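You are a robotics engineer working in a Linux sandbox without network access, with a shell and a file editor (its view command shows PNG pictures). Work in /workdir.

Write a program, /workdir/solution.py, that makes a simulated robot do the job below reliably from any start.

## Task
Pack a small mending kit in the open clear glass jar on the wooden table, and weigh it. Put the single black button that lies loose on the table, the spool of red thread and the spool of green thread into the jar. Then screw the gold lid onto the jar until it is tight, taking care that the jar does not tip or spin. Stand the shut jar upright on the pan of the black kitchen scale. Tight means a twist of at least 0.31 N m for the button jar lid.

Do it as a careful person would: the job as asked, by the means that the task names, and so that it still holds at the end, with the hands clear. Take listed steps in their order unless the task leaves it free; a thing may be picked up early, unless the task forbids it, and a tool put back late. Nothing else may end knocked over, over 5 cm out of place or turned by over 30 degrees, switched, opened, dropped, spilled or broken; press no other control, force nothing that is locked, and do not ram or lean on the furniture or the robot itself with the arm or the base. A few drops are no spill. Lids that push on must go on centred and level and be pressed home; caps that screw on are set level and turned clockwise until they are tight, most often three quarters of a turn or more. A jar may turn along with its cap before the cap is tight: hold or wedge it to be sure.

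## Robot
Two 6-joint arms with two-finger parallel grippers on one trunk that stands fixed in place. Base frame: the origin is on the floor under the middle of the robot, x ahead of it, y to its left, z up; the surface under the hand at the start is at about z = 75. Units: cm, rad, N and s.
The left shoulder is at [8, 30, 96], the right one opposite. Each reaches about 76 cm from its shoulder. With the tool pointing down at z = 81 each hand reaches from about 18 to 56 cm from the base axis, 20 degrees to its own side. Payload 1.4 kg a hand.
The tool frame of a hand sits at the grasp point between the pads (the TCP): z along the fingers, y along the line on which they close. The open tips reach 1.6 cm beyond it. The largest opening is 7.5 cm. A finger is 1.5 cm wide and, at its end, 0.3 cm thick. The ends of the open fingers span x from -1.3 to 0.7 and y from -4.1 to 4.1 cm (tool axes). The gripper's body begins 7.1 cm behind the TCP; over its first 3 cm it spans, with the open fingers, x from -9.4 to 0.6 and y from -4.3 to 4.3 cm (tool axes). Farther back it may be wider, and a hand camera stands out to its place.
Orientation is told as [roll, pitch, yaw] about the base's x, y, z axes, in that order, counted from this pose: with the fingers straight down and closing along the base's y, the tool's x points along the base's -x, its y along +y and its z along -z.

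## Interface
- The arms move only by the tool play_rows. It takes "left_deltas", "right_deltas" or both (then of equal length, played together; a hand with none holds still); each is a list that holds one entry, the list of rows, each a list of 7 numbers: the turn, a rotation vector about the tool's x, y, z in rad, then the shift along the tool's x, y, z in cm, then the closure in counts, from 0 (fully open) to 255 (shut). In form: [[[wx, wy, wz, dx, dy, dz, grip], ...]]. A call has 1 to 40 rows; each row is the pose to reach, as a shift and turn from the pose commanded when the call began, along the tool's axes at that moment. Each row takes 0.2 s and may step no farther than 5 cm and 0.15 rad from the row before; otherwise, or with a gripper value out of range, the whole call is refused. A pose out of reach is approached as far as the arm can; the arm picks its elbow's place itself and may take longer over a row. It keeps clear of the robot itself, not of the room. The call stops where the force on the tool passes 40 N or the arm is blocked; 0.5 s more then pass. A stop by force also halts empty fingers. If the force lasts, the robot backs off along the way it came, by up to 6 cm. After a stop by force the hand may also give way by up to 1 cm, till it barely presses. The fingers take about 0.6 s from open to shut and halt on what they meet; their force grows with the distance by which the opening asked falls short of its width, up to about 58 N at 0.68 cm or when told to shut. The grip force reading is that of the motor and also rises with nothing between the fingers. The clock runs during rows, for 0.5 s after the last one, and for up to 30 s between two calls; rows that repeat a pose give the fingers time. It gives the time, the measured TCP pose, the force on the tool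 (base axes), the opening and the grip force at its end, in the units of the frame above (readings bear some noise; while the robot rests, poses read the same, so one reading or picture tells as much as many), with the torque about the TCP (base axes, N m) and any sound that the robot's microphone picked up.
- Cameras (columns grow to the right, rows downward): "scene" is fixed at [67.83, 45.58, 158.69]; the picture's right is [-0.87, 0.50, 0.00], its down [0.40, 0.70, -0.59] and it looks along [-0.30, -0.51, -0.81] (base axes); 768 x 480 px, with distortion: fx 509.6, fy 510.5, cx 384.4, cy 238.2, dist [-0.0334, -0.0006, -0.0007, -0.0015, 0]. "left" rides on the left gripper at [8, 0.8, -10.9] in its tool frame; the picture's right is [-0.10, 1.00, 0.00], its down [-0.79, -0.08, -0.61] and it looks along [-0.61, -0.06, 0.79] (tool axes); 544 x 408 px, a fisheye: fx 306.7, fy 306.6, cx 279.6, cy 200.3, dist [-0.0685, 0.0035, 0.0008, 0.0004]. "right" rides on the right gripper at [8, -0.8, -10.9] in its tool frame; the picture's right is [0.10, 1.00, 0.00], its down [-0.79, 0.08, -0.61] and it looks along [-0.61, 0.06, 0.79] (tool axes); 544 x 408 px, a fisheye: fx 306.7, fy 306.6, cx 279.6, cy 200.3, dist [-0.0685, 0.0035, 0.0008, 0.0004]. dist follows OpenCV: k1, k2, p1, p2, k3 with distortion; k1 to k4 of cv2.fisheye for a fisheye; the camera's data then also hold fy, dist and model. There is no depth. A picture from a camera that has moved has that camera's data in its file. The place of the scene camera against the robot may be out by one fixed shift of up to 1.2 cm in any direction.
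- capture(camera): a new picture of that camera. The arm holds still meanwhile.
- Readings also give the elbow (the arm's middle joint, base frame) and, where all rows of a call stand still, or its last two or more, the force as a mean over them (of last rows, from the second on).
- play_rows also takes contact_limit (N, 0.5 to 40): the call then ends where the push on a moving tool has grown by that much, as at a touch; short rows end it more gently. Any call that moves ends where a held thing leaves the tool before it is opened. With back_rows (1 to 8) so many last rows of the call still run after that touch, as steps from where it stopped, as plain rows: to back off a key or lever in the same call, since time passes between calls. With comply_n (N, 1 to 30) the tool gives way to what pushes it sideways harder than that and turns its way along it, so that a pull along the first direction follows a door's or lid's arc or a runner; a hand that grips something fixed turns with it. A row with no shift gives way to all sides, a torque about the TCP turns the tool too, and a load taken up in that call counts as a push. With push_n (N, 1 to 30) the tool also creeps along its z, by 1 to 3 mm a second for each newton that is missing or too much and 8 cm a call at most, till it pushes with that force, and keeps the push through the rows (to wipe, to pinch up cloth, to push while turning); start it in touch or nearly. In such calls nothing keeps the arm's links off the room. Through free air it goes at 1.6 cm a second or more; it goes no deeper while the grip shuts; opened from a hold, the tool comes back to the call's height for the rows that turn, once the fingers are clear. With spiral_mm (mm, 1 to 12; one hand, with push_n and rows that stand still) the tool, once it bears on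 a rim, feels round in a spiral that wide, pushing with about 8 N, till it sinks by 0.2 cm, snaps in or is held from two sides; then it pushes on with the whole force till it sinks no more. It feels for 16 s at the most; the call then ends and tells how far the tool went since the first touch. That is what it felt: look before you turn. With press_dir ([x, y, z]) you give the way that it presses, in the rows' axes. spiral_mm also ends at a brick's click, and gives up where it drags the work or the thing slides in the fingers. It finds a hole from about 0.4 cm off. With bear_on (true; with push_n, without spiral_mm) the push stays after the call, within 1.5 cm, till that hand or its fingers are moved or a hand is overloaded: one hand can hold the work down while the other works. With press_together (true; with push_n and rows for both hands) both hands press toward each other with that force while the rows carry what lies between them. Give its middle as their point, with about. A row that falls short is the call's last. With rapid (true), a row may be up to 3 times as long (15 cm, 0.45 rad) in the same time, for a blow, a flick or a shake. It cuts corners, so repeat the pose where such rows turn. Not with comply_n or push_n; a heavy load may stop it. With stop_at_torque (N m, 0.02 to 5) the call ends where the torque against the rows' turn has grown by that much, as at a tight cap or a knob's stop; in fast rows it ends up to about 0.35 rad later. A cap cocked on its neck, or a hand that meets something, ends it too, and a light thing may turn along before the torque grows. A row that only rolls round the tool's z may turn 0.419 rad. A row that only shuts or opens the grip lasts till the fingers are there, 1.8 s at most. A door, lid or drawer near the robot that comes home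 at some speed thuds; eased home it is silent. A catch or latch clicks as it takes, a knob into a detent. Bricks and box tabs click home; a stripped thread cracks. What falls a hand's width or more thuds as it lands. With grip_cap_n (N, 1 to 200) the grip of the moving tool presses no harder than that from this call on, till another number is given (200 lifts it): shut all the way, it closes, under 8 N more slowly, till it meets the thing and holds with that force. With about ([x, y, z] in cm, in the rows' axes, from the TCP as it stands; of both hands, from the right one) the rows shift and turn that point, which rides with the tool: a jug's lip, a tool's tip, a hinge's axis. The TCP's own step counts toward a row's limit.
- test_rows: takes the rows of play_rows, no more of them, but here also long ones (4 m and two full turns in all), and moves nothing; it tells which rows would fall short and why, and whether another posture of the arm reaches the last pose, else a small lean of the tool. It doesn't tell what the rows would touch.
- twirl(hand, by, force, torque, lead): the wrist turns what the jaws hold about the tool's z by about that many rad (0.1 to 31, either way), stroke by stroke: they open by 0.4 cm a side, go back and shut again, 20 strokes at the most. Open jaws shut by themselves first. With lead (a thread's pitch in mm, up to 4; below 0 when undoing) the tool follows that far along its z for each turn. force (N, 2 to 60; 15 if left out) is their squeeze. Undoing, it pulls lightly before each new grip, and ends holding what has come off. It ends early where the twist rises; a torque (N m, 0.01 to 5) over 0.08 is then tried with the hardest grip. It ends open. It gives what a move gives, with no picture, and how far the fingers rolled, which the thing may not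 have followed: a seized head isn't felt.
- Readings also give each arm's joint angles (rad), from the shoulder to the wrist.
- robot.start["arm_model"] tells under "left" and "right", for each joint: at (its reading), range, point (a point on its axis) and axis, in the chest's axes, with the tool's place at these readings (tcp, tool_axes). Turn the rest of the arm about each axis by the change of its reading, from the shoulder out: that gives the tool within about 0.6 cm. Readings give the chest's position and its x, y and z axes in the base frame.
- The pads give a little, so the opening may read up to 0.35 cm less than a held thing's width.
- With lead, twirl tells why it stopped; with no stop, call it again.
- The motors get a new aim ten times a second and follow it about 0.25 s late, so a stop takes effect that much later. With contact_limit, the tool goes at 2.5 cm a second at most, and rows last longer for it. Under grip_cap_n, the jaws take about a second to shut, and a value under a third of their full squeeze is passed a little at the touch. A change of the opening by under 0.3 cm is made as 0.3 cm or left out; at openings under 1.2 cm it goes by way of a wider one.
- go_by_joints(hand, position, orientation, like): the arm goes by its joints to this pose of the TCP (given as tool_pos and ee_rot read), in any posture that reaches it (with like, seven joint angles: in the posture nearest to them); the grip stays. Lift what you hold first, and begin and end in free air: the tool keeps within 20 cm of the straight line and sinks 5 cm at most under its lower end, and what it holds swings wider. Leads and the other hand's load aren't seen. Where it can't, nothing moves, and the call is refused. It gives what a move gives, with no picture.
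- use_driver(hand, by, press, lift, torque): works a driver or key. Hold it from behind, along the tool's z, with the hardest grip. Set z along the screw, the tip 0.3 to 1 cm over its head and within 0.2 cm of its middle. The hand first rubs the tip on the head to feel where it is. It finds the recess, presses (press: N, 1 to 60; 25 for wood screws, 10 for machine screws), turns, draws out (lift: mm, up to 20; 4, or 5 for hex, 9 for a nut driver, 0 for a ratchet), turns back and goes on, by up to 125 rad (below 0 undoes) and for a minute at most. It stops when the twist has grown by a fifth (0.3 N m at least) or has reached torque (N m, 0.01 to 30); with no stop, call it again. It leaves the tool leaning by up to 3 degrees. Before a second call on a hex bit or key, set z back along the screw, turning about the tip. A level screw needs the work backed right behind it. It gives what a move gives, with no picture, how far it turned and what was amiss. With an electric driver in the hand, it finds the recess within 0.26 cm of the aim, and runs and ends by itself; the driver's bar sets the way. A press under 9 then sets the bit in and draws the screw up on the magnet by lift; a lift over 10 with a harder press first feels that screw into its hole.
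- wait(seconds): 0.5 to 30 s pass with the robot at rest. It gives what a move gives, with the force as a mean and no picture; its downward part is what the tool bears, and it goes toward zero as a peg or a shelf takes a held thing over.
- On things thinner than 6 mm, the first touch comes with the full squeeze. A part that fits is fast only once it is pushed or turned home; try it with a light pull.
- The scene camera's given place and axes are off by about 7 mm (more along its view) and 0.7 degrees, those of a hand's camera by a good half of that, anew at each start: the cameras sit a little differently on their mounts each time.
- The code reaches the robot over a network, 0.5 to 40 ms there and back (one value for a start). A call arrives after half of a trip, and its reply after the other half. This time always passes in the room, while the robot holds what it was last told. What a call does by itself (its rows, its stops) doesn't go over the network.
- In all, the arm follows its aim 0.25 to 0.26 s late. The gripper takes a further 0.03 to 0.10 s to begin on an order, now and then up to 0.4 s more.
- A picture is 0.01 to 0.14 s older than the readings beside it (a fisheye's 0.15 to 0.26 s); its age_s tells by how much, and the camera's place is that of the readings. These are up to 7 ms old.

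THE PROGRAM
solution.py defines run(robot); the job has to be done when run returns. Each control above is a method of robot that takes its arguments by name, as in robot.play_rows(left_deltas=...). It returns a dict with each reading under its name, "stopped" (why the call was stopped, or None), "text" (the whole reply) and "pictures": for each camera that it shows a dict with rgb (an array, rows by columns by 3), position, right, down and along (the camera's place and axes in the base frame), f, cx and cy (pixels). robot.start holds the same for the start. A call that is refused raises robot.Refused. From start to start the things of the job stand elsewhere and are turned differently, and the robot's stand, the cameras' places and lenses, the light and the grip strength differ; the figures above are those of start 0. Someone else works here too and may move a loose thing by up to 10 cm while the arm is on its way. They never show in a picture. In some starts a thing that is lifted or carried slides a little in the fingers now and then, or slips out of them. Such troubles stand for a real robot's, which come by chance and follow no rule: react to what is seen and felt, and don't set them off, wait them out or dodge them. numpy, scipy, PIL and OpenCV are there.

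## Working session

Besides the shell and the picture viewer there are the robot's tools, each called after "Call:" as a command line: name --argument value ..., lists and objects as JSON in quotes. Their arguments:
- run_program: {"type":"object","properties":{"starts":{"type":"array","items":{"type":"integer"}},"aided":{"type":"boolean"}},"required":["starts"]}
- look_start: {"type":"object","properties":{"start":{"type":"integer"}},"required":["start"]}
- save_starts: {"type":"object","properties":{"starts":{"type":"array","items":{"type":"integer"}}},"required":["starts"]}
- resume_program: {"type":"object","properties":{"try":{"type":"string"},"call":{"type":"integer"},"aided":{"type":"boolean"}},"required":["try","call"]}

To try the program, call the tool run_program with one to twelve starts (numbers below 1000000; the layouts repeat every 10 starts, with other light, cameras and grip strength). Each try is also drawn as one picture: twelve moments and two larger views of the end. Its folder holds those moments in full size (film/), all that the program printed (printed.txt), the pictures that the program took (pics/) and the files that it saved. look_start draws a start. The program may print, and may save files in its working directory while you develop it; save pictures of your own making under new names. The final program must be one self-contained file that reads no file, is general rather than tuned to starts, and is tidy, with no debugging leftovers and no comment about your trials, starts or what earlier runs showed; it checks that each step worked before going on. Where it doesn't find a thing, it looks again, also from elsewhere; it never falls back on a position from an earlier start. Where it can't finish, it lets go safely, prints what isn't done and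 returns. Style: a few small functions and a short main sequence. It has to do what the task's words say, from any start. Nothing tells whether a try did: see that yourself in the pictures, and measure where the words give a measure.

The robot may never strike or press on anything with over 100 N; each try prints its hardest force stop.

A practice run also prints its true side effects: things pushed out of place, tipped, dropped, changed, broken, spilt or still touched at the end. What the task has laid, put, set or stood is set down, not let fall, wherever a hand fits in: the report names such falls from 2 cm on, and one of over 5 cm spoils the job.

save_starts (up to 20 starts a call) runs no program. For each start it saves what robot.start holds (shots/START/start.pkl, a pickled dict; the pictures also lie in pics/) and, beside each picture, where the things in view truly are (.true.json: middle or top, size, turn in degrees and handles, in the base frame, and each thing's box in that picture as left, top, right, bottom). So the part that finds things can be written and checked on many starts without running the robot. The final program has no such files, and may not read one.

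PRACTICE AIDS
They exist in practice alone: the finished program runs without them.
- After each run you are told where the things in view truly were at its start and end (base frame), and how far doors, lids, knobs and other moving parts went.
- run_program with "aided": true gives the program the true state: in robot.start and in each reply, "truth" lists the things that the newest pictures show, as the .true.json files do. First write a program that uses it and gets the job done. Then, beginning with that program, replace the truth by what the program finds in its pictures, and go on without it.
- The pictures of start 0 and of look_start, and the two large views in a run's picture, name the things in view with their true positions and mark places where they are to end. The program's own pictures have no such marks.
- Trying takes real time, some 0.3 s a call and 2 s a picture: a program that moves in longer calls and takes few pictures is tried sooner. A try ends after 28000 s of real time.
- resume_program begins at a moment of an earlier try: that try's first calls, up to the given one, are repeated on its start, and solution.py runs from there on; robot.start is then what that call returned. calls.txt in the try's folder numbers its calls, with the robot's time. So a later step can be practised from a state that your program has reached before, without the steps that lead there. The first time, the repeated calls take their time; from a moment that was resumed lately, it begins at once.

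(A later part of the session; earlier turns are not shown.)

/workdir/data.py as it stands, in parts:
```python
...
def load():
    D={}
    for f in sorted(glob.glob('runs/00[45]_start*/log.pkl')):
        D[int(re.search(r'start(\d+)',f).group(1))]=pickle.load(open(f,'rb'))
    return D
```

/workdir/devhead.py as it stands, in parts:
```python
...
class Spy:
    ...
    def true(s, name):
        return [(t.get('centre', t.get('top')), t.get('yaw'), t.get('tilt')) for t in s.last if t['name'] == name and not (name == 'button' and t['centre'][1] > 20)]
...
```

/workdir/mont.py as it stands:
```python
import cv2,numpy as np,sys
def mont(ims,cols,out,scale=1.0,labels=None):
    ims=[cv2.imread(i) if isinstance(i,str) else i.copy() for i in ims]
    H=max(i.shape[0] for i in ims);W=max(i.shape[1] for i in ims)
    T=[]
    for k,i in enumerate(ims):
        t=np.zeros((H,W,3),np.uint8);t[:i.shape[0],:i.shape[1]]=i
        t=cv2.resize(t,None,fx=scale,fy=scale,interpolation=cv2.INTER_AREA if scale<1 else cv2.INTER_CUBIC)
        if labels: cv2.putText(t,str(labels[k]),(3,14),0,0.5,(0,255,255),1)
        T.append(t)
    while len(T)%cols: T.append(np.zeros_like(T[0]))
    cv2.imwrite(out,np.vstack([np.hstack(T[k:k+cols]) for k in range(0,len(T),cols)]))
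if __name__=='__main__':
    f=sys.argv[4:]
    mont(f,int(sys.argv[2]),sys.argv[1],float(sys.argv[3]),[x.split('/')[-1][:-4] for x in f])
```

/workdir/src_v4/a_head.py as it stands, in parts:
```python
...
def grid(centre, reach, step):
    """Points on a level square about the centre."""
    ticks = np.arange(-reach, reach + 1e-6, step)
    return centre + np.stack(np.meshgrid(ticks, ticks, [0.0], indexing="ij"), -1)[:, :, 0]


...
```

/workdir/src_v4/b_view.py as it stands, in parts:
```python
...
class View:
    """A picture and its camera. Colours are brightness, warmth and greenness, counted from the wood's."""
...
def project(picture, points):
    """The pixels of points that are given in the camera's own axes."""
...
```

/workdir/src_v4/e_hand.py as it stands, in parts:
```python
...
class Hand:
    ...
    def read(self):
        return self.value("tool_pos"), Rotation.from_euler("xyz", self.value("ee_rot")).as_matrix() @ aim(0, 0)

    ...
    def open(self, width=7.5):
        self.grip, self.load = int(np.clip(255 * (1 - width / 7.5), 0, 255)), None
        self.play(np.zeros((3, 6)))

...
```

```bash
cd /workdir && cat src/g_job.py; cat devhead.py; cat x0.py; cat x1.py
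```

```text
# ---------------------------------------------------------------- picking up

def grasp_of(desk, thing):
    """How a thing is taken: opening, force, tilts (the best first), rise and depth.

    The point that lies by the rise over the thing's place goes that deep along the tool's z.
    """
    if thing is desk.lid:
        return 7.5, 45, [45], 0.05, 0.4
    if thing is desk.shut_jar:
        return 7.5, 200, [70], -0.45, 0.0
    if thing is desk.button:
        return 4.2, 25, [15, 25, 5, 35, -5, -15, 45], 0.15, 1.3
    if thing.heading is None:
        return 4.8, 25, [20, 10, 30, 0, -10, 40], 1.15, 1.3
    return 4.8, 25, [0, 10, -10, 20], 0.0, 0.9


def behind_trunk(hand, pose):
    """How far the hand's camera is behind the trunk's front, which then hides part of the table."""
    return max(0, TRUNK_FRONT - (pose[0] + pose[1] @ hand.mount)[0])


def plan_pick(desk, hand, thing):
    """The poses from which to look at a thing and in which to grasp it."""
    opening, _, tilts, rise, depth = grasp_of(desk, thing)
    options = []
    for swing in range(-110, 111, 10):
        heading = hand.bearing(thing.place) + swing
        if thing.heading is not None and abs((heading - thing.heading + 90) % 180 - 90) > 5:
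            continue
        for tilt in tilts:
            grasp = backed((thing.place + rise * UP, aim(heading, tilt)), depth)
            if thing is desk.button:  # leaning fingers reach the table with their rear corners only
                grasp = grasp[0] + max(0, tilt - 15) / 45 * flat(heading), grasp[1]
            for slant in {min(tilt, 20), min(tilt, 45)}:
                view = thing.place + max(8, 13 - thing.height) * UP, aim(heading, slant)
                view = view[0] + behind_trunk(hand, view) * flat(0), view[1]
                cost = abs(swing) / 70 + abs(tilt - tilts[0]) / 30 + max(0, slant - 20) / 20
                cost += sum(ramp(np.trace(axes.T @ grasp[1]), 2.8, 3) for axes in thing.missed)
                options.append((cost, [view, raised(grasp, 3), grasp]))
    return desk.choose(hand, options, opening, thing)


def sight_lid(hand, grasp, place):
    """Corrects a hand that leans too far to see the table, by its view of the lid, from short of the grasp."""
    hand.settle(raised(backed(grasp, 2), 1.5), 0.4)
    score, seen = pinpoint(rim_score, hand.look(), place, 1.4)
    trace("sight", score, place - seen)  # dev
    expect(score > 0.38, "the lid is not where it was")
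    hand.learn(place - seen)


def pick(desk, hand, thing):
    """Comes over a thing, finds it again and lifts it."""
    opening, force, *_ = grasp_of(desk, thing)
    hand.travel(plan_pick(desk, hand, thing)[0])
    hand.open()
    view = hand.look(desk.scene)
    desk.track([view], thing)
    desk.confirm(thing, view)
    if thing.score is lid_score:
        thing.place = np.append(pinpoint(rim_score, view, thing.place, 0.4)[1][:2], thing.place[2])
    grasp, before = plan_pick(desk, hand, thing)[-1], thing.place
    thing.missed.append(grasp[1])
    if thing.score is lid_score:
        hand.settle(raised(grasp, 5), 1)
        sight_lid(hand, grasp, thing.place)
    else:
        hand.open(opening)
        hand.settle(raised(grasp, 3), 0.3)
        if not behind_trunk(hand, grasp):
            expect(thing.find([hand.look(desk.scene)], 1) or thing is desk.button, f"{thing.name} is not where it was")
            grasp = grasp[0] + (thing.place - before), grasp[1]
    if thing is desk.button:
        hand.settle(raised(grasp, 0.7), speed=6)
        hand.touch_down(grasp[0][2])
    else:
        hand.settle(grasp, speed=6)
    hand.shut(thing, force)
    hand.move(raised(hand.pose(), 2), 6)


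# ---------------------------------------------------------------- filling the jar

def plan_release(desk, hand):
    """The poses from which to look at the jar and in which the held thing is in its mouth, the fingers just clear."""
    jar, options, held, tilt = desk.jar, [], hand.held, lean(hand.taken_at[1])[1]
    if hand.load.heading is not None:  # a lying spool goes in end first
        held, tilt = held - flat(lean(hand.taken_at[1])[0]) @ hand.taken_at[1], tilt + 60
    for swing in range(-60, 61, 20):
        heading = hand.bearing(jar.place) + swing
        for other in tilt + np.arange(-20, 41, 10):
            axes = aim(heading, other)
            height = TABLE + JAR_HEIGHT + 0.4 - (gripper_parts(3)[0] @ axes[2]).min()
            release = np.append((jar.place - axes @ held)[:2], height), axes
            view = overhead((jar.place - 2 * flat(heading), aim(heading, np.clip(other, 10, 22))))
            options.append((abs(swing) / 70 + abs(other - tilt) / 15, [view, release]))
    return desk.choose(hand, options, 4, jar)


def release_in_jar(desk, hand):
    thing = hand.load
    hand.travel(plan_release(desk, hand)[0])
    desk.confirm(desk.jar, hand.look(desk.scene))
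    release, before = plan_release(desk, hand)[1], desk.jar.place
    hand.settle(raised(release, 4), 0.3)
    if thing.heading is None:
        score, place = pinpoint(ring_score, hand.look(desk.scene), before, 0.5)
        trace("mouth", score, place - before)  # dev
        expect(score > desk.jar.least, "the jar is not where it was")
        release = release[0] + (place - before) * [1, 1, 0], release[1]
    hand.settle(release, speed=5)
    hand.open(thing.width + 1)
    hand.move(raised(release, 4), 10)


def seen_in_jar(desk, thing):
    hand, jar = desk.right, desk.jar
    heading = hand.bearing(jar.place)
    hand.travel(overhead((jar.place - 2 * flat(heading), aim(heading, 18)), TRAVEL_HEIGHT + 2))
    hand.open()
    view = hand.look(desk.scene)
    desk.confirm(jar, view)
    if thing is desk.button:
        return rate(button_score, view, grid(jar.place + (0.7 - RING_HEIGHT) * UP, 2.4, 0.15).reshape(-1, 3), None).max() > 0.2
    greenness = view.colours(jar.place + block((-2.5, 2.5), (-2.5, 2.5), (-7.5, 0))[None])[..., 2]
    trace("greenness", np.nanpercentile(greenness, [1, 3, 50, 97, 99]))  # dev
    return mean(greenness < -0.11 if thing is desk.red else greenness > 0.18)[0] > 0.007


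def put_in(desk, thing):
    hand = desk.right
    if not thing.taken:
        pick(desk, hand, thing)
    if hand.holds():
        release_in_jar(desk, hand)
    if not seen_in_jar(desk, thing):
        trace("inside", thing.name, 0)  # dev
        if not desk.search(thing):
            print(f"I can't see {thing.name}, neither in the jar nor beside it.")
        elif np.linalg.norm((thing.place - desk.jar.place)[:2]) > JAR_RADIUS:
            thing.taken = False
            raise Failed(f"{thing.name} lies beside the jar")
    desk.loose.remove(thing)


# ---------------------------------------------------------------- shutting the jar

def side_grip(hand, ring, short=0.7, rise=0.0):
    """The pose that holds the jar from the side, low and with the camera on top, so that the lid stays free."""
    heading = hand.bearing(ring) + 70
    return ring - short * flat(heading) + (rise - 3) * UP, aim(heading + 180, -53)


def facing(desk):
    """The heading in which the left hand faces the right one across the jar."""
    return desk.right.bearing(desk.jar.place) - 110


def sight_ring(desk, scene=None):
    score, place = pinpoint(ring_score, desk.right.look(scene), desk.jar.place)
    trace("ring", score, place)  # dev
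    expect(score > desk.jar.least, "the jar is not where it was")
    desk.jar.place = place
    desk.right.note(place)


def hold_jar(desk):
    """Takes hold of the jar, and moves it if both hands can't work well where it stands."""
    hand, jar = desk.right, desk.jar
    hand.open()
    hand.travel(side_grip(hand, jar.place, 5, TRAVEL_HEIGHT - 5))
    desk.confirm(jar, hand.look(desk.scene))
    hand.settle(side_grip(hand, jar.place, 7, 1), 0.5)
    for short, within in ((5, 0.3), (3, 0.2), (0.7, 0.2)):
        sight_ring(desk, desk.scene)
        hand.settle(side_grip(hand, jar.place, short), within, 5)
    hand.shut(jar)
    spots = jar.place * UP + block((35, 46), (-11, 5), (0, 0))
    if desk.left.load is None:
        spots = spots[np.linalg.norm((spots - desk.lid.place)[:, :2], axis=1) > 11]
    spot = spots[np.linalg.norm(spots - jar.place, axis=1).argmin()]
    if np.linalg.norm(spot - jar.place) > 2.5:
        goal = side_grip(hand, spot)
        hand.settle(raised(hand.pose(), 2.2), 0.5, 5)
        hand.settle(raised(goal, 2.2), 0.5, 8)
        hand.settle(raised(goal, 0.7), speed=4)
        hand.touch_down(goal[0][2])
        jar.place = hand.load_place()
        hand.open()
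        hand.settle(side_grip(hand, jar.place))
        hand.shut(jar)


def see_lid(desk, expected, reach, pitches=(0,)):
    """Looks at the lid over the held jar: the middle of its top, and by which of the pitches its far edge is raised."""
    view, hinge = desk.right.look(), flat(facing(desk) - 90)
    fits = [(*pinpoint(rim_score, view, expected, reach, turn(np.radians(pitch) * hinge) @ UP), pitch) for pitch in pitches]
    score, place, pitch = max(fits, key=lambda fit: fit[0])
    trace("lid", score, (place - seat_of(desk)) @ aim(facing(desk), 180), pitch, SPY.lid())  # dev
    expect(score > 0.35, "the lid is not to be seen over the jar")
    return place, pitch


def seat_of(desk):
    return desk.right.load_place() + (SEATED_HEIGHT - RING_HEIGHT) * UP


def lid_is_seated(desk):
    """Tells whether the lid has sunk over the neck; on the rim it lies 0.9 cm higher."""
    desk.shut_jar.place = see_lid(desk, seat_of(desk), 1.0)[0]
    return desk.shut_jar.place[2] < seat_of(desk)[2] + 0.45


def take_jar_and_lid(desk):
    """Gets the jar into the right hand and the lid into the left; the lid first if it lies near the jar."""
    left, right = desk.left, desk.right
    if desk.lid.taken and not left.holds():
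        if left.load:
            left.let_go()
        expect(desk.search(desk.lid), "the lid fell and is not to be seen")
        desk.lid.taken = False
    if not left.holds() and desk.lid.place[1] < desk.jar.place[1] + 10:
        if right.load:
            right.let_go()
        right.park()
        pick(desk, left, desk.lid)
    if not right.holds():
        if left.holds():
            left.travel(left.on_side(36, 25, 88, -25, 45))
        hold_jar(desk)
    if not left.holds():
        pick(desk, left, desk.lid)


def set_lid(desk):
    """Hooks the lid's near edge over the neck, so that it centres itself, and lowers it level."""
    take_jar_and_lid(desk)
    left, heading, tilt = desk.left, facing(desk), 45

    def pose(rise, forward, pitch):
        return left.bringing(seat_of(desk) + rise * UP + forward * flat(heading), aim(heading, tilt + pitch))

    left.settle(overhead(left.pose(), 13.5), 1, 6)
    left.settle(pose(3.4, -6, 6), 1, 12)
    sight_ring(desk)
    for rise, reach, pitches in ((2.8, 1.2, range(0, 21, 4)), (2.1, 0.4, range(6, 19))):
        left.settle(pose(rise, -0.9, 12), speed=5)
        place, pitch = see_lid(desk, left.load_place(), reach, pitches)
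        left.note(place)
        tilt = lean(left.pose()[1])[1] - pitch
    way = [pose(*step) for step in ((0.65, -0.9, 12), (0.45, 0.1, 10), (0.3, 0.45, 7), (-0.1, 0.3, 1), (-0.4, 0.2, -1))]
    for start, goal in zip([left.pose()] + way, way):
        left.move(goal, 2, start)
    expect(lid_is_seated(desk), "the lid does not go onto the neck")
    left.open()
    desk.loose.remove(desk.lid)


def screw(desk):
    """Turns the lid clockwise, stroke by stroke, till the twist between the two hands is enough."""
    left, lid = desk.left, desk.shut_jar

    def grip(swing):
        return lid.place - (0.45 + (28 - swing) / 150) * UP, aim(facing(desk) + swing, 70)

    def twist():
        return (left.reading["left_torque"][2] - left.reading["right_torque"][2]) / 2

    def stroke():
        left.settle(grip(28), speed=8)
        idle, swing = twist(), 28
        left.shut(lid)
        while swing > -26:
            step = 8 if twist() - idle < 0.25 else 4
            left.move(grip(swing - step), 8, grip(swing))
            swing, desk.turned = swing - step, desk.turned + step
            trace("twist", desk.turned, idle, left.reading["left_torque"][2], left.reading["right_torque"][2], left.value("force"))  # dev
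            expect(left.holds(), "the fingers slid off the lid")
            if twist() - idle > TIGHT:
                left.play(np.zeros((2, 6)))
                if twist() - idle > TIGHT - 0.05:
                    return True
        return False

    left.open()
    sight_lid(left, grip(0), lid.place)
    tight = False
    while not tight:
        expect(desk.turned < 800, "the lid does not get tight")
        tight = stroke()
        left.open()
        expect(desk.right.holds() and lid_is_seated(desk), "the lid has come off the neck")
    expect(desk.turned > 120, "the lid jammed on its thread")
    left.settle(grip(28), speed=8)
    left.shut(lid)


# ---------------------------------------------------------------- weighing

def pan_of(desk):
    """The middle of the scale's pan, as it was last seen."""
    desk.scale.find([desk.picture()], 12)
    return desk.scale.place + PAN_OFFSET * flat(desk.scale.heading)


def stand_on_pan(desk, hand):
    pan = pan_of(desk)
    heading = hand.bearing(pan)
    goal = hand.bringing(pan + SHUT_HEIGHT * UP, aim(heading, 70))
    beyond = np.linalg.norm((hand.solve(goal)[0][0] - hand.shoulder)[:2]) - 70.5
    goal = goal[0] - np.clip(beyond, 0, 3) * flat(heading), goal[1]
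    hand.settle(overhead(hand.pose(), goal[0][2] - TABLE + 1), 0.5, 4)
    for share in (1 / 5, 1 / 4, 1 / 3, 1 / 2, 1):
        between = shifted(hand.pose(), share * gap(hand.pose(), goal))
        hand.move(raised(between, goal[0][2] + 1.3 - between[0][2]), 7)
        trace("carry", hand.pose()[0][2] - goal[0][2], SPY.lid())  # dev
    expect(np.linalg.norm(pan_of(desk) - pan) < 1.5, "the scale keeps moving")
    hand.settle(raised(goal, 1), 0.8, 5)
    hand.touch_down(goal[0][2])
    desk.shut_jar.place = hand.load_place()


def weigh(desk):
    hand, jar = desk.left, desk.shut_jar
    if desk.right.load:
        desk.right.let_go()
    desk.right.park()
    desk.loose = []
    if not jar.taken:
        pick(desk, hand, jar)
    if hand.holds():
        stand_on_pan(desk, hand)
    if hand.load:
        hand.let_go()
        hand.move(raised(backed(hand.pose(), 12), 1), 12)
    hand.park()
    expect(jar.find([desk.picture()], 3) or desk.search(jar), "the jar is not to be seen upright")
    jar.taken = False
    expect(np.linalg.norm((jar.place - pan_of(desk))[:2]) < 5, "the jar is off the pan")


def withdraw(desk):
    """Sets down what a hand still carries, where it was taken from, and gets both hands clear."""
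    for hand in (desk.left, desk.right):
        with suppress(Failed, desk.robot.Refused):
            if hand.holds() and hand.miss(hand.taken_at) > 2:
                hand.travel(raised(hand.taken_at, 1))
                hand.touch_down(hand.taken_at[0][2])
        with suppress(Failed, desk.robot.Refused):
            if hand.load:
                hand.let_go()
            hand.park()


def attempt(robot, step):
    """Tries a step till it works; gives the reason if it never does."""
    for _ in range(TRIES):
        try:
            step()
            return None
        except (Failed, robot.Refused) as error:
            reason = str(error)
            trace("FAILED", reason)  # dev
    return reason


def run(robot):
    desk = Desk(robot)
    steps = [("find the things", desk.survey),
             *((f"put {thing.name} into the jar", partial(put_in, desk, thing)) for thing in (desk.button, desk.red, desk.green)),
             ("set the lid on the jar", partial(set_lid, desk)),
             ("screw it tight", partial(screw, desk)),
             ("stand the jar on the scale", partial(weigh, desk))]
    for index, (_, step) in enumerate(steps):
        trace("STEP", steps[index][0])  # dev
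        reason = attempt(robot, step)
        if reason:
            print(f"Stopped: {reason}. Not done: {'; '.join(name for name, _ in steps[index:])}.")
            break
    withdraw(desk)

# ======== dev
import pickle, sys, io
REPLAY = None
np.set_printoptions(suppress=True, linewidth=220, precision=2)
LOG = []
class Spy:
    def __init__(s, robot):
        s.robot, s.start, s.Refused, s.truth, s.n, s.t, s.last = robot, robot.start, robot.Refused, {}, 0, 0, []
        s.old = []; global SPY; SPY = s
        if REPLAY:
            d = '/workdir/runs/' + REPLAY[0]; s.old = pickle.load(open(d + '/log.pkl', 'rb'))[:REPLAY[1]]
            try: s.start = pickle.load(open(d + '/start.pkl', 'rb'))
            except OSError: s.start = pickle.load(open('/workdir/shots/%s/start.pkl' % d.split('start')[-1], 'rb'))
            sys.stdout, s.out = io.StringIO(), sys.stdout
        pickle.dump({a: ({c: dict(p) for c, p in b.items()} if a == 'pictures' else b) for a, b in s.start.items()}, open('start.pkl', 'wb'))
        s.note(s.start)
    def note(s, r):
        T = r.get('truth')
        if T:
            s.last = T['things'] if isinstance(T, dict) else T
    def true(s, name):
        return [(t.get('centre', t.get('top')), t.get('yaw'), t.get('tilt')) for t in s.last if t['name'] == name and not (name == 'button' and t['centre'][1] > 20)]
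    def lid(s):
        j, l = s.true('button jar'), s.true('button jar lid')
        return f"TRUE {np.subtract(l[0][0], j[0][0]).round(1).tolist()} tilt {l[0][2]} jar {j[0][2]}" if j and l else ''
    def __getattr__(s, name):
        def call(**k):
            if s.n < len(s.old):
                assert s.old[s.n]['name'] == name, (s.n, name, s.old[s.n]['name'])
                r = s.old[s.n]['r']
                if s.n == len(s.old) - 1: sys.stdout = s.out
            else: r = getattr(s.robot, name)(**k)
            s.n += 1; s.note(r); s.t = r.get('t', getattr(s, 't', 0))
            LOG.append(dict(name=name, args=k, r={a: ({c: dict(p) for c, p in b.items()} if a == 'pictures' else b) for a, b in r.items()}))
            if name not in ('capture', 'test_rows'):
                x = [t for t in r['text'].split('\n') if t and not t.startswith(('left_', 'right_', 'chest', 't:', 'truth')) and 'joints allow' not in t and 'stops so far' not in t]
                if x or r['stopped']: trace('!', r['stopped'] or x[0][-110:])
            return r
        return call
TRACE = []
def trace(*a):
    f = lambda x: '%.2f' % x if isinstance(x, (float, np.floating)) or getattr(x, 'shape', 1) == () else '[' + ' '.join(map(f, x)) + ']' if isinstance(x, (list, tuple, np.ndarray)) else str(x)
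    TRACE.append(f"#{SPY.n} t{getattr(SPY, 't', 0):.0f} " + ' '.join(map(f, a)))
P = lambda *a: np.array(a, float)
job = run
def run(robot):
    robot = Spy(robot)
    try: job(robot)
    finally:
        pickle.dump(LOG, open('log.pkl', 'wb')); open('trace.txt', 'w').write('\n'.join(TRACE) + '\n')

# rehearsal of lost things: lets each listed thing go once, in mid-move
DROP = {"the spool of red thread": 2, "the lid": 2, "the shut jar": 2}
_play = Hand.play
def play(self, rows, **o):
    name = self.load.name if self.load else None
    if name in DROP and self.holds() and np.linalg.norm(np.array(rows)[-1][3:]) > 4:
        DROP[name] -= 1
        if DROP[name] <= 0:
            del DROP[name]; k = len(rows) // 2
            wide = int(max(0, 255 * (1 - (self.load.width + 1) / 7.5)))
            R = [[*map(float, r), 255 if i < k else wide] for i, r in enumerate(rows)][:k + 3]
            self.robot.play_rows(**{self.side + "_deltas": [R]})
            _play(self, np.zeros((5, 6))); trace("DROPPED", name, self.pose()[0])
            raise Failed("slip")
    _play(self, rows, **o)
Hand.play = play
```

```bash
cd /workdir && ls runs | tail -20; ls runs/025_start26; tail -30 runs/025_start26/trace.txt; cat caps.py
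```

```text
023_start13
023_start15
023_start16
023_start17
023_start19
023_start7
024_start12
024_start13
024_start14
024_start19
025_start20
025_start21
025_start22
025_start23
025_start24
025_start25
025_start26
025_start27
025_start28
025_start29
calls.txt
film
film.png
log.pkl
pics
printed.txt
solution.py
start.pkl
trace.txt
#202 t267 shut left 5.92 55.80
#203 t268 twist 176 -0.01 0.11 -0.05 [0.80 -2.70 0.40]
#204 t269 twist 184 -0.01 0.08 -0.06 [-1.00 -1.00 -0.60]
#205 t270 twist 192 -0.01 0.08 -0.02 [-0.70 -0.60 -0.20]
#206 t272 twist 200 -0.01 0.15 -0.05 [-3.10 -0.50 -0.50]
#207 t273 twist 208 -0.01 0.08 -0.05 [-2.90 -2.00 -0.50]
#208 t274 twist 216 -0.01 0.14 -0.04 [-4.50 -0.90 -0.50]
#209 t275 twist 224 -0.01 0.12 -0.06 [-4.50 -0.10 1.00]
#211 t276 lid 0.58 [-0.08 0.08 -0.47] 0 
#214 t282 shut left 5.89 55.90
#215 t283 twist 232 -0.01 0.03 -0.06 [3.00 -3.00 -1.20]
#216 t284 twist 240 -0.01 0.05 -0.03 [0.00 -1.40 -0.60]
#217 t286 twist 248 -0.01 0.11 -0.09 [-1.60 -0.40 -0.20]
#218 t287 twist 256 -0.01 0.31 -0.27 [-2.30 -2.50 3.40]
#219 t288 twist 260 -0.01 0.36 -0.33 [-3.10 -1.70 -0.20]
#220 t288 twist 264 -0.01 0.53 -0.39 [-5.10 -0.50 3.60]
#221 t290 twist 268 -0.01 0.57 -0.52 [-3.40 -2.30 1.00]
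#224 t292 lid 0.58 [-0.09 0.06 -0.51] 0 
#227 t297 shut left 5.95 56.30
#227 t297 STEP stand the jar on the scale
#232 t306 find the scale 0.54 [67.22 13.73 76.80] 173.33 12
#235 t312 carry 2.08 
#236 t314 carry 1.66 
#237 t317 carry 1.55 
#238 t319 carry 1.43 
#239 t321 carry 1.63 
#240 t321 find the scale 0.42 [68.11 13.47 76.80] 171.67 12
#247 t328 touch left -0.01 2 [-5.20 0.70 0.50]
#253 t338 find the shut jar 0.83 [65.48 13.59 86.95] None 3
#254 t338 find the scale 0.45 [67.13 13.82 76.80] 173.33 12
import pickle,sys,glob
from mont import mont
d=glob.glob(f'runs/{sys.argv[1]}')[0]; L=pickle.load(open(d+'/log.pkl','rb'))
C={i+1:list(l['r']['pictures'].items())[0] for i,l in enumerate(L) if l['name']=='capture'}
if len(sys.argv)<3: print({i:c[0][0] for i,c in C.items()})
else:
    I=list(map(int,sys.argv[4:])); mont([C[i][1]['rgb'][...,::-1] for i in I],int(sys.argv[2]),'v/a.png',float(sys.argv[3]),I)
```

```bash
cd /workdir && grep -h "find the scale" runs/025_start26/trace.txt; python3 caps.py 025_start26; ls shots | wc -l; ls shots; python3 caps.py 025_start26 2 1 5 232
```

```text
#23 t30 find the scale 0.54 [67.09 13.64 76.80] 172.78 32
#232 t306 find the scale 0.54 [67.22 13.73 76.80] 173.33 12
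#240 t321 find the scale 0.42 [68.11 13.47 76.80] 171.67 12
#254 t338 find the scale 0.45 [67.13 13.82 76.80] 173.33 12
{5: 's', 9: 'l', 13: 'l', 19: 'r', 23: 'r', 29: 'r', 33: 'r', 45: 'r', 48: 'r', 55: 'r', 61: 'r', 66: 'r', 73: 'r', 76: 'r', 83: 'r', 89: 'r', 94: 'r', 101: 'r', 104: 'r', 114: 'r', 118: 'r', 121: 'r', 125: 'r', 128: 'r', 136: 'l', 140: 'l', 147: 'r', 150: 'r', 153: 'r', 159: 'r', 163: 'l', 176: 'r', 188: 'r', 199: 'r', 211: 'r', 224: 'r', 232: 's', 240: 's', 253: 's', 254: 's'}
20
0
1
10
11
12
13
14
15
16
17
18
19
2
3
4
5
6
7
8
9
```

View /workdir/runs/025_start26/film.png

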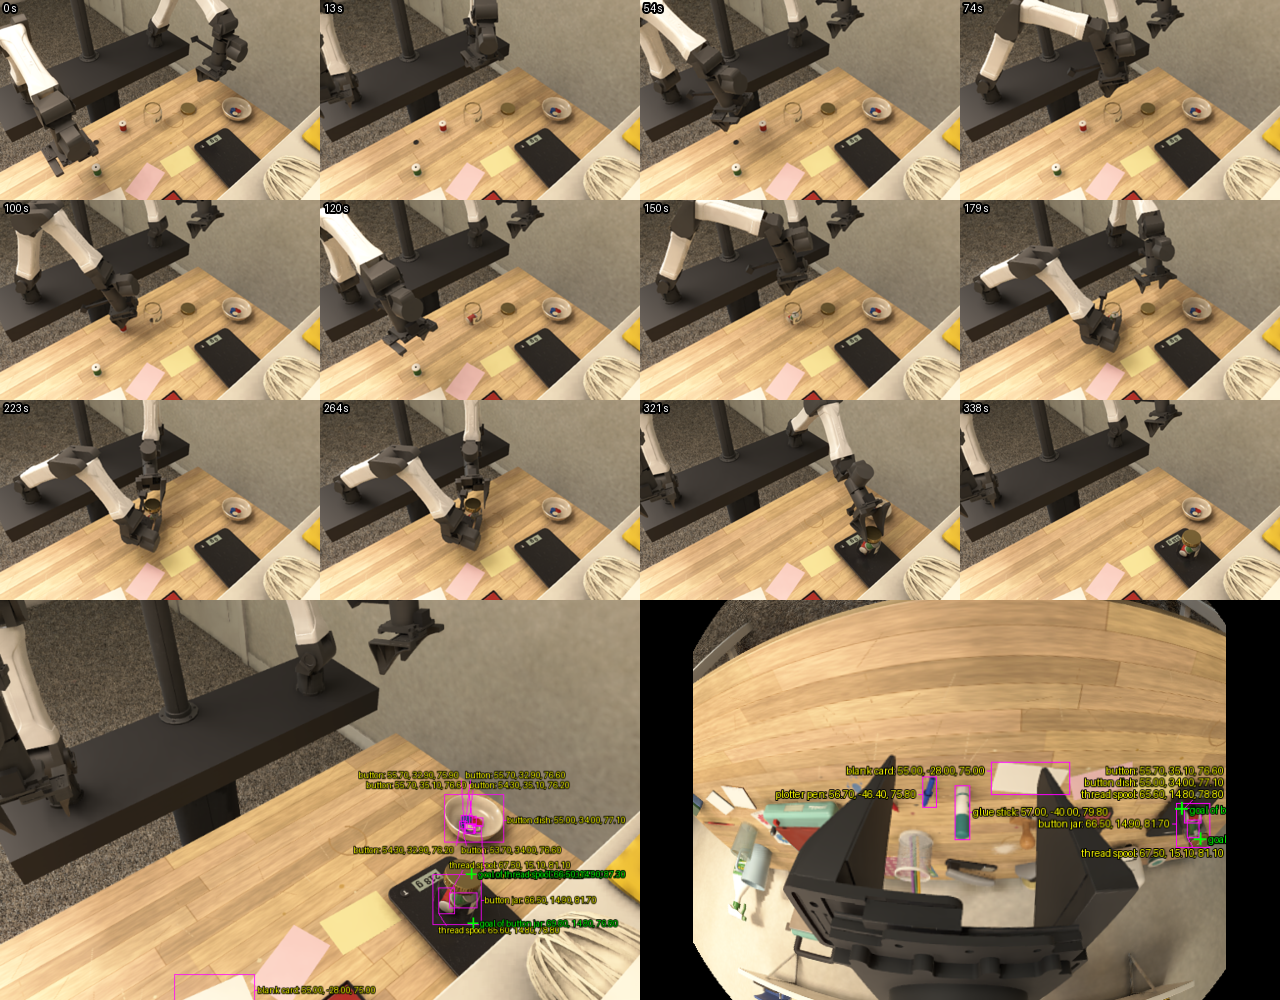

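```bash
cd /workdir && cat > t25.py <<'E'
import pickle,glob,sys,cv2,numpy as np
from mont import mont
ims=[];tags=[]
for d in sorted(glob.glob('runs/025_*')):
    L=pickle.load(open(d+'/log.pkl','rb'))
    p=[l['r']['pictures']['scene'] for l in L if l['name']=='capture' and 'scene' in l['r']['pictures']][0]
    exec(open('src/a_head.py').read()+open('src/b_view.py').read())
    v=View(p)
    g=grid(np.array([68.,9,76.8]),20,0.12)
    px=project(p,(g-v.position)@v.axes).astype(np.float32)
    ims.append(cv2.remap(p['rgb'][...,::-1].copy(),px,None,cv2.INTER_LINEAR));tags.append(d[-2:])
mont(ims,4,'v/a.png',1,tags)
E
python3 t25.py
```

```text
(no output)
```

View /workdir/v/a.png

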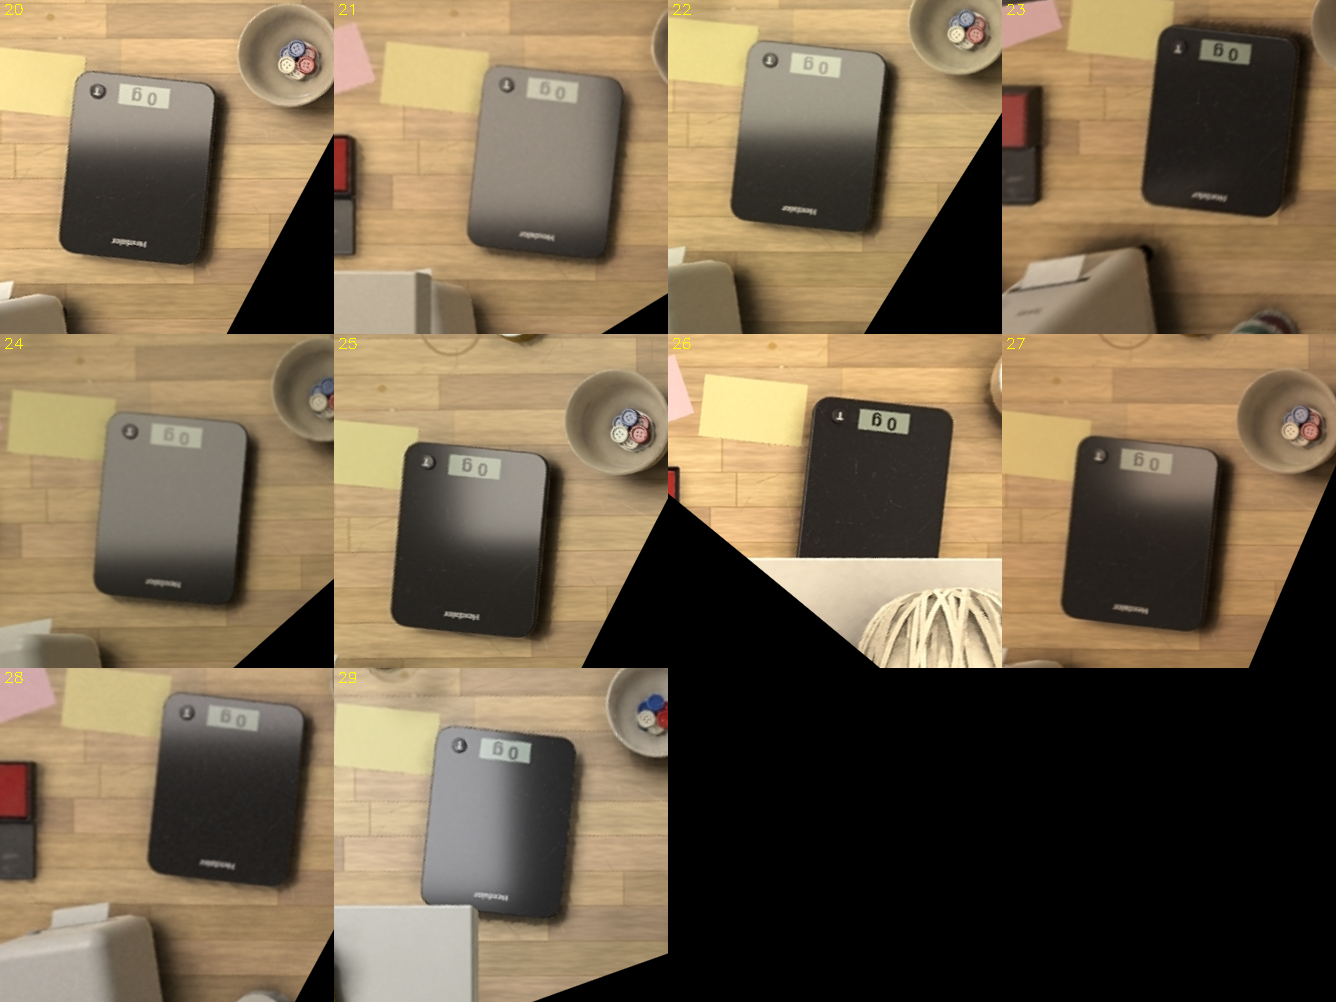

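Call:
save_starts --starts '[100,101,102,103,104,105,106,107,108,109,110,111,112,113,114,115,116,117,118,119]'

```text
shots/100: start.pkl, pics/000_scene.true.json, pics/000_right.true.json, pics/000_left.true.json
shots/101: start.pkl, pics/000_scene.true.json, pics/000_right.true.json, pics/000_left.true.json
shots/102: start.pkl, pics/000_scene.true.json, pics/000_right.true.json, pics/000_left.true.json
shots/103: start.pkl, pics/000_scene.true.json, pics/000_right.true.json, pics/000_left.true.json
shots/104: start.pkl, pics/000_scene.true.json, pics/000_right.true.json, pics/000_left.true.json
shots/105: start.pkl, pics/000_scene.true.json, pics/000_right.true.json, pics/000_left.true.json
shots/106: start.pkl, pics/000_scene.true.json, pics/000_right.true.json, pics/000_left.true.json
shots/107: start.pkl, pics/000_scene.true.json, pics/000_right.true.json, pics/000_left.true.json
shots/108: start.pkl, pics/000_scene.true.json, pics/000_right.true.json, pics/000_left.true.json
shots/109: start.pkl, pics/000_scene.true.json, pics/000_right.true.json, pics/000_left.true.json
shots/110: start.pkl, pics/000_scene.true.json, pics/000_right.true.json, pics/000_left.true.json
shots/111: start.pkl, pics/000_scene.true.json, pics/000_right.true.json, pics/000_left.true.json
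shots/112: start.pkl, pics/000_scene.true.json, pics/000_right.true.json, pics/000_left.true.json
shots/113: start.pkl, pics/000_scene.true.json, pics/000_right.true.json, pics/000_left.true.json
shots/114: start.pkl, pics/000_scene.true.json, pics/000_right.true.json, pics/000_left.true.json
shots/115: start.pkl, pics/000_scene.true.json, pics/000_right.true.json, pics/000_left.true.json
shots/116: start.pkl, pics/000_scene.true.json, pics/000_right.true.json, pics/000_left.true.json
shots/117: start.pkl, pics/000_scene.true.json, pics/000_right.true.json, pics/000_left.true.json
shots/118: start.pkl, pics/000_scene.true.json, pics/000_right.true.json, pics/000_left.true.json
shots/119: start.pkl, pics/000_scene.true.json, pics/000_right.true.json, pics/000_left.true.json
```

Call:
save_starts --starts '[120,121,122,123,124,125,126,127,128,129,130,131,132,133,134,135,136,137,138,139]'

```text
shots/120: start.pkl, pics/000_scene.true.json, pics/000_right.true.json, pics/000_left.true.json
shots/121: start.pkl, pics/000_scene.true.json, pics/000_right.true.json, pics/000_left.true.json
shots/122: start.pkl, pics/000_scene.true.json, pics/000_right.true.json, pics/000_left.true.json
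shots/123: start.pkl, pics/000_scene.true.json, pics/000_right.true.json, pics/000_left.true.json
shots/124: start.pkl, pics/000_scene.true.json, pics/000_right.true.json, pics/000_left.true.json
shots/125: start.pkl, pics/000_scene.true.json, pics/000_right.true.json, pics/000_left.true.json
shots/126: start.pkl, pics/000_scene.true.json, pics/000_right.true.json, pics/000_left.true.json
shots/127: start.pkl, pics/000_scene.true.json, pics/000_right.true.json, pics/000_left.true.json
shots/128: start.pkl, pics/000_scene.true.json, pics/000_right.true.json, pics/000_left.true.json
shots/129: start.pkl, pics/000_scene.true.json, pics/000_right.true.json, pics/000_left.true.json
shots/130: start.pkl, pics/000_scene.true.json, pics/000_right.true.json, pics/000_left.true.json
shots/131: start.pkl, pics/000_scene.true.json, pics/000_right.true.json, pics/000_left.true.json
shots/132: start.pkl, pics/000_scene.true.json, pics/000_right.true.json, pics/000_left.true.json
shots/133: start.pkl, pics/000_scene.true.json, pics/000_right.true.json, pics/000_left.true.json
shots/134: start.pkl, pics/000_scene.true.json, pics/000_right.true.json, pics/000_left.true.json
shots/135: start.pkl, pics/000_scene.true.json, pics/000_right.true.json, pics/000_left.true.json
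shots/136: start.pkl, pics/000_scene.true.json, pics/000_right.true.json, pics/000_left.true.json
shots/137: start.pkl, pics/000_scene.true.json, pics/000_right.true.json, pics/000_left.true.json
shots/138: start.pkl, pics/000_scene.true.json, pics/000_right.true.json, pics/000_left.true.json
shots/139: start.pkl, pics/000_scene.true.json, pics/000_right.true.json, pics/000_left.true.json
```

Call:
save_starts --starts '[140,141,142,143,144,145,146,147,148,149,150,151,152,153,154,155,156,157,158,159]'

```text
shots/140: start.pkl, pics/000_scene.true.json, pics/000_right.true.json, pics/000_left.true.json
shots/141: start.pkl, pics/000_scene.true.json, pics/000_right.true.json, pics/000_left.true.json
shots/142: start.pkl, pics/000_scene.true.json, pics/000_right.true.json, pics/000_left.true.json
shots/143: start.pkl, pics/000_scene.true.json, pics/000_right.true.json, pics/000_left.true.json
shots/144: start.pkl, pics/000_scene.true.json, pics/000_right.true.json, pics/000_left.true.json
shots/145: start.pkl, pics/000_scene.true.json, pics/000_right.true.json, pics/000_left.true.json
shots/146: start.pkl, pics/000_scene.true.json, pics/000_right.true.json, pics/000_left.true.json
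shots/147: start.pkl, pics/000_scene.true.json, pics/000_right.true.json, pics/000_left.true.json
shots/148: start.pkl, pics/000_scene.true.json, pics/000_right.true.json, pics/000_left.true.json
shots/149: start.pkl, pics/000_scene.true.json, pics/000_right.true.json, pics/000_left.true.json
shots/150: start.pkl, pics/000_scene.true.json, pics/000_right.true.json, pics/000_left.true.json
shots/151: start.pkl, pics/000_scene.true.json, pics/000_right.true.json, pics/000_left.true.json
shots/152: start.pkl, pics/000_scene.true.json, pics/000_right.true.json, pics/000_left.true.json
shots/153: start.pkl, pics/000_scene.true.json, pics/000_right.true.json, pics/000_left.true.json
shots/154: start.pkl, pics/000_scene.true.json, pics/000_right.true.json, pics/000_left.true.json
shots/155: start.pkl, pics/000_scene.true.json, pics/000_right.true.json, pics/000_left.true.json
shots/156: start.pkl, pics/000_scene.true.json, pics/000_right.true.json, pics/000_left.true.json
shots/157: start.pkl, pics/000_scene.true.json, pics/000_right.true.json, pics/000_left.true.json
shots/158: start.pkl, pics/000_scene.true.json, pics/000_right.true.json, pics/000_left.true.json
shots/159: start.pkl, pics/000_scene.true.json, pics/000_right.true.json, pics/000_left.true.json
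```

```bash
cd /workdir && cat > t26.py <<'E'
import pickle,glob,sys,cv2,numpy as np
from mont import mont
ims=[];tags=[]
for n in range(100,160):
    s=pickle.load(open(f'shots/{n}/start.pkl','rb'))
    ims.append(s['pictures']['scene']['rgb'][...,::-1].copy());tags.append(n)
mont(ims[:30],5,'v/a.png',0.42,tags[:30])
mont(ims[30:],5,'v/b.png',0.42,tags[30:])
E
python3 t26.py; python3 -c "
import json;t=json.load(open('/workdir/shots/106/pics/000_scene.true.json'));print(json.dumps(t)[:2500])"
```

```text
{"time_s": 0.0, "things": [{"name": "button", "centre": [31.7, -18.6, 75.2], "size": [2.2, 2.1, 0.4], "yaw": -17.0, "tilt": 0, "foot_top_z": [75.0, 75.4], "box": [468, 233, 479, 244]}, {"name": "button jar", "centre": [37.0, 4.4, 79.9], "size": [7.2, 7.2, 9.8], "yaw": 114.0, "tilt": 0, "foot_top_z": [75.0, 84.8], "box": [334, 247, 375, 292]}, {"name": "thread spool", "centre": [33.1, -7.2, 77.1], "size": [2.8, 2.8, 4.3], "yaw": 119.0, "tilt": 0, "foot_top_z": [75.0, 79.3], "box": [412, 249, 429, 268]}, {"name": "thread spool", "centre": [43.6, -24.5, 77.1], "size": [2.8, 2.8, 4.3], "yaw": -92.0, "tilt": 0, "foot_top_z": [75.0, 79.3], "box": [460, 159, 478, 181]}, {"name": "kitchen scale pan", "top": [69.8, 14.8, 76.8], "size": [14.6, 14.0], "yaw": -96.0}, {"name": "button jar lid", "centre": [41.0, 20.0, 75.7], "size": [6.1, 6.1, 1.5], "yaw": -180.0, "tilt": 0, "foot_top_z": [75.0, 76.5], "box": [256, 277, 290, 312]}, {"name": "button", "centre": [53.7, 34.0, 76.6], "size": [2.2, 2.1, 0.4], "yaw": 116.0, "tilt": 0, "foot_top_z": [76.4, 76.8]}, {"name": "button", "centre": [53.7, 34.0, 75.9], "size": [2.2, 2.1, 0.4], "yaw": 180.0, "tilt": 0, "foot_top_z": [75.7, 76.1]}, {"name": "button", "centre": [54.3, 32.9, 76.2], "size": [2.2, 2.1, 0.4], "yaw": -69.0, "tilt": 0, "foot_top_z":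 [76.1, 76.4]}, {"name": "button dish", "centre": [55.0, 34.0, 77.1], "size": [12.0, 11.7, 4.1], "yaw": -180.0, "tilt": 0, "foot_top_z": [75.0, 79.1], "box": [154, 232, 195, 256]}, {"name": "button", "centre": [54.3, 35.1, 76.2], "size": [2.2, 2.1, 0.4], "yaw": 5.0, "tilt": 0, "foot_top_z": [76.1, 76.4]}, {"name": "button", "centre": [55.7, 32.9, 76.6], "size": [2.2, 2.1, 0.4], "yaw": 42.0, "tilt": 0, "foot_top_z": [76.4, 76.8]}, {"name": "blank card", "centre": [55.0, -28.0, 75.0], "size": [12.7, 7.6, 0.0], "yaw": -102.0, "tilt": 0, "foot_top_z": [75.0, 75.0], "box": [418, 96, 478, 146]}, {"name": "button", "centre": [55.7, 35.1, 76.6], "size": [2.2, 2.1, 0.4], "yaw": 79.0, "tilt": 0, "foot_top_z": [76.4, 76.8]}, {"name": "button", "centre": [56.3, 34.0, 76.2], "size": [2.2, 2.1, 0.4], "yaw": -32.0, "tilt": 0, "foot_top_z": [76.1, 76.4]}, {"name": "glue stick", "centre": [57.0, -40.0, 79.8], "size": [2.5, 2.4, 9.7], "yaw": -180.0, "tilt": 0, "foot_top_z": [75.0, 84.7], "box": [493, 70, 504, 79]}]}
```

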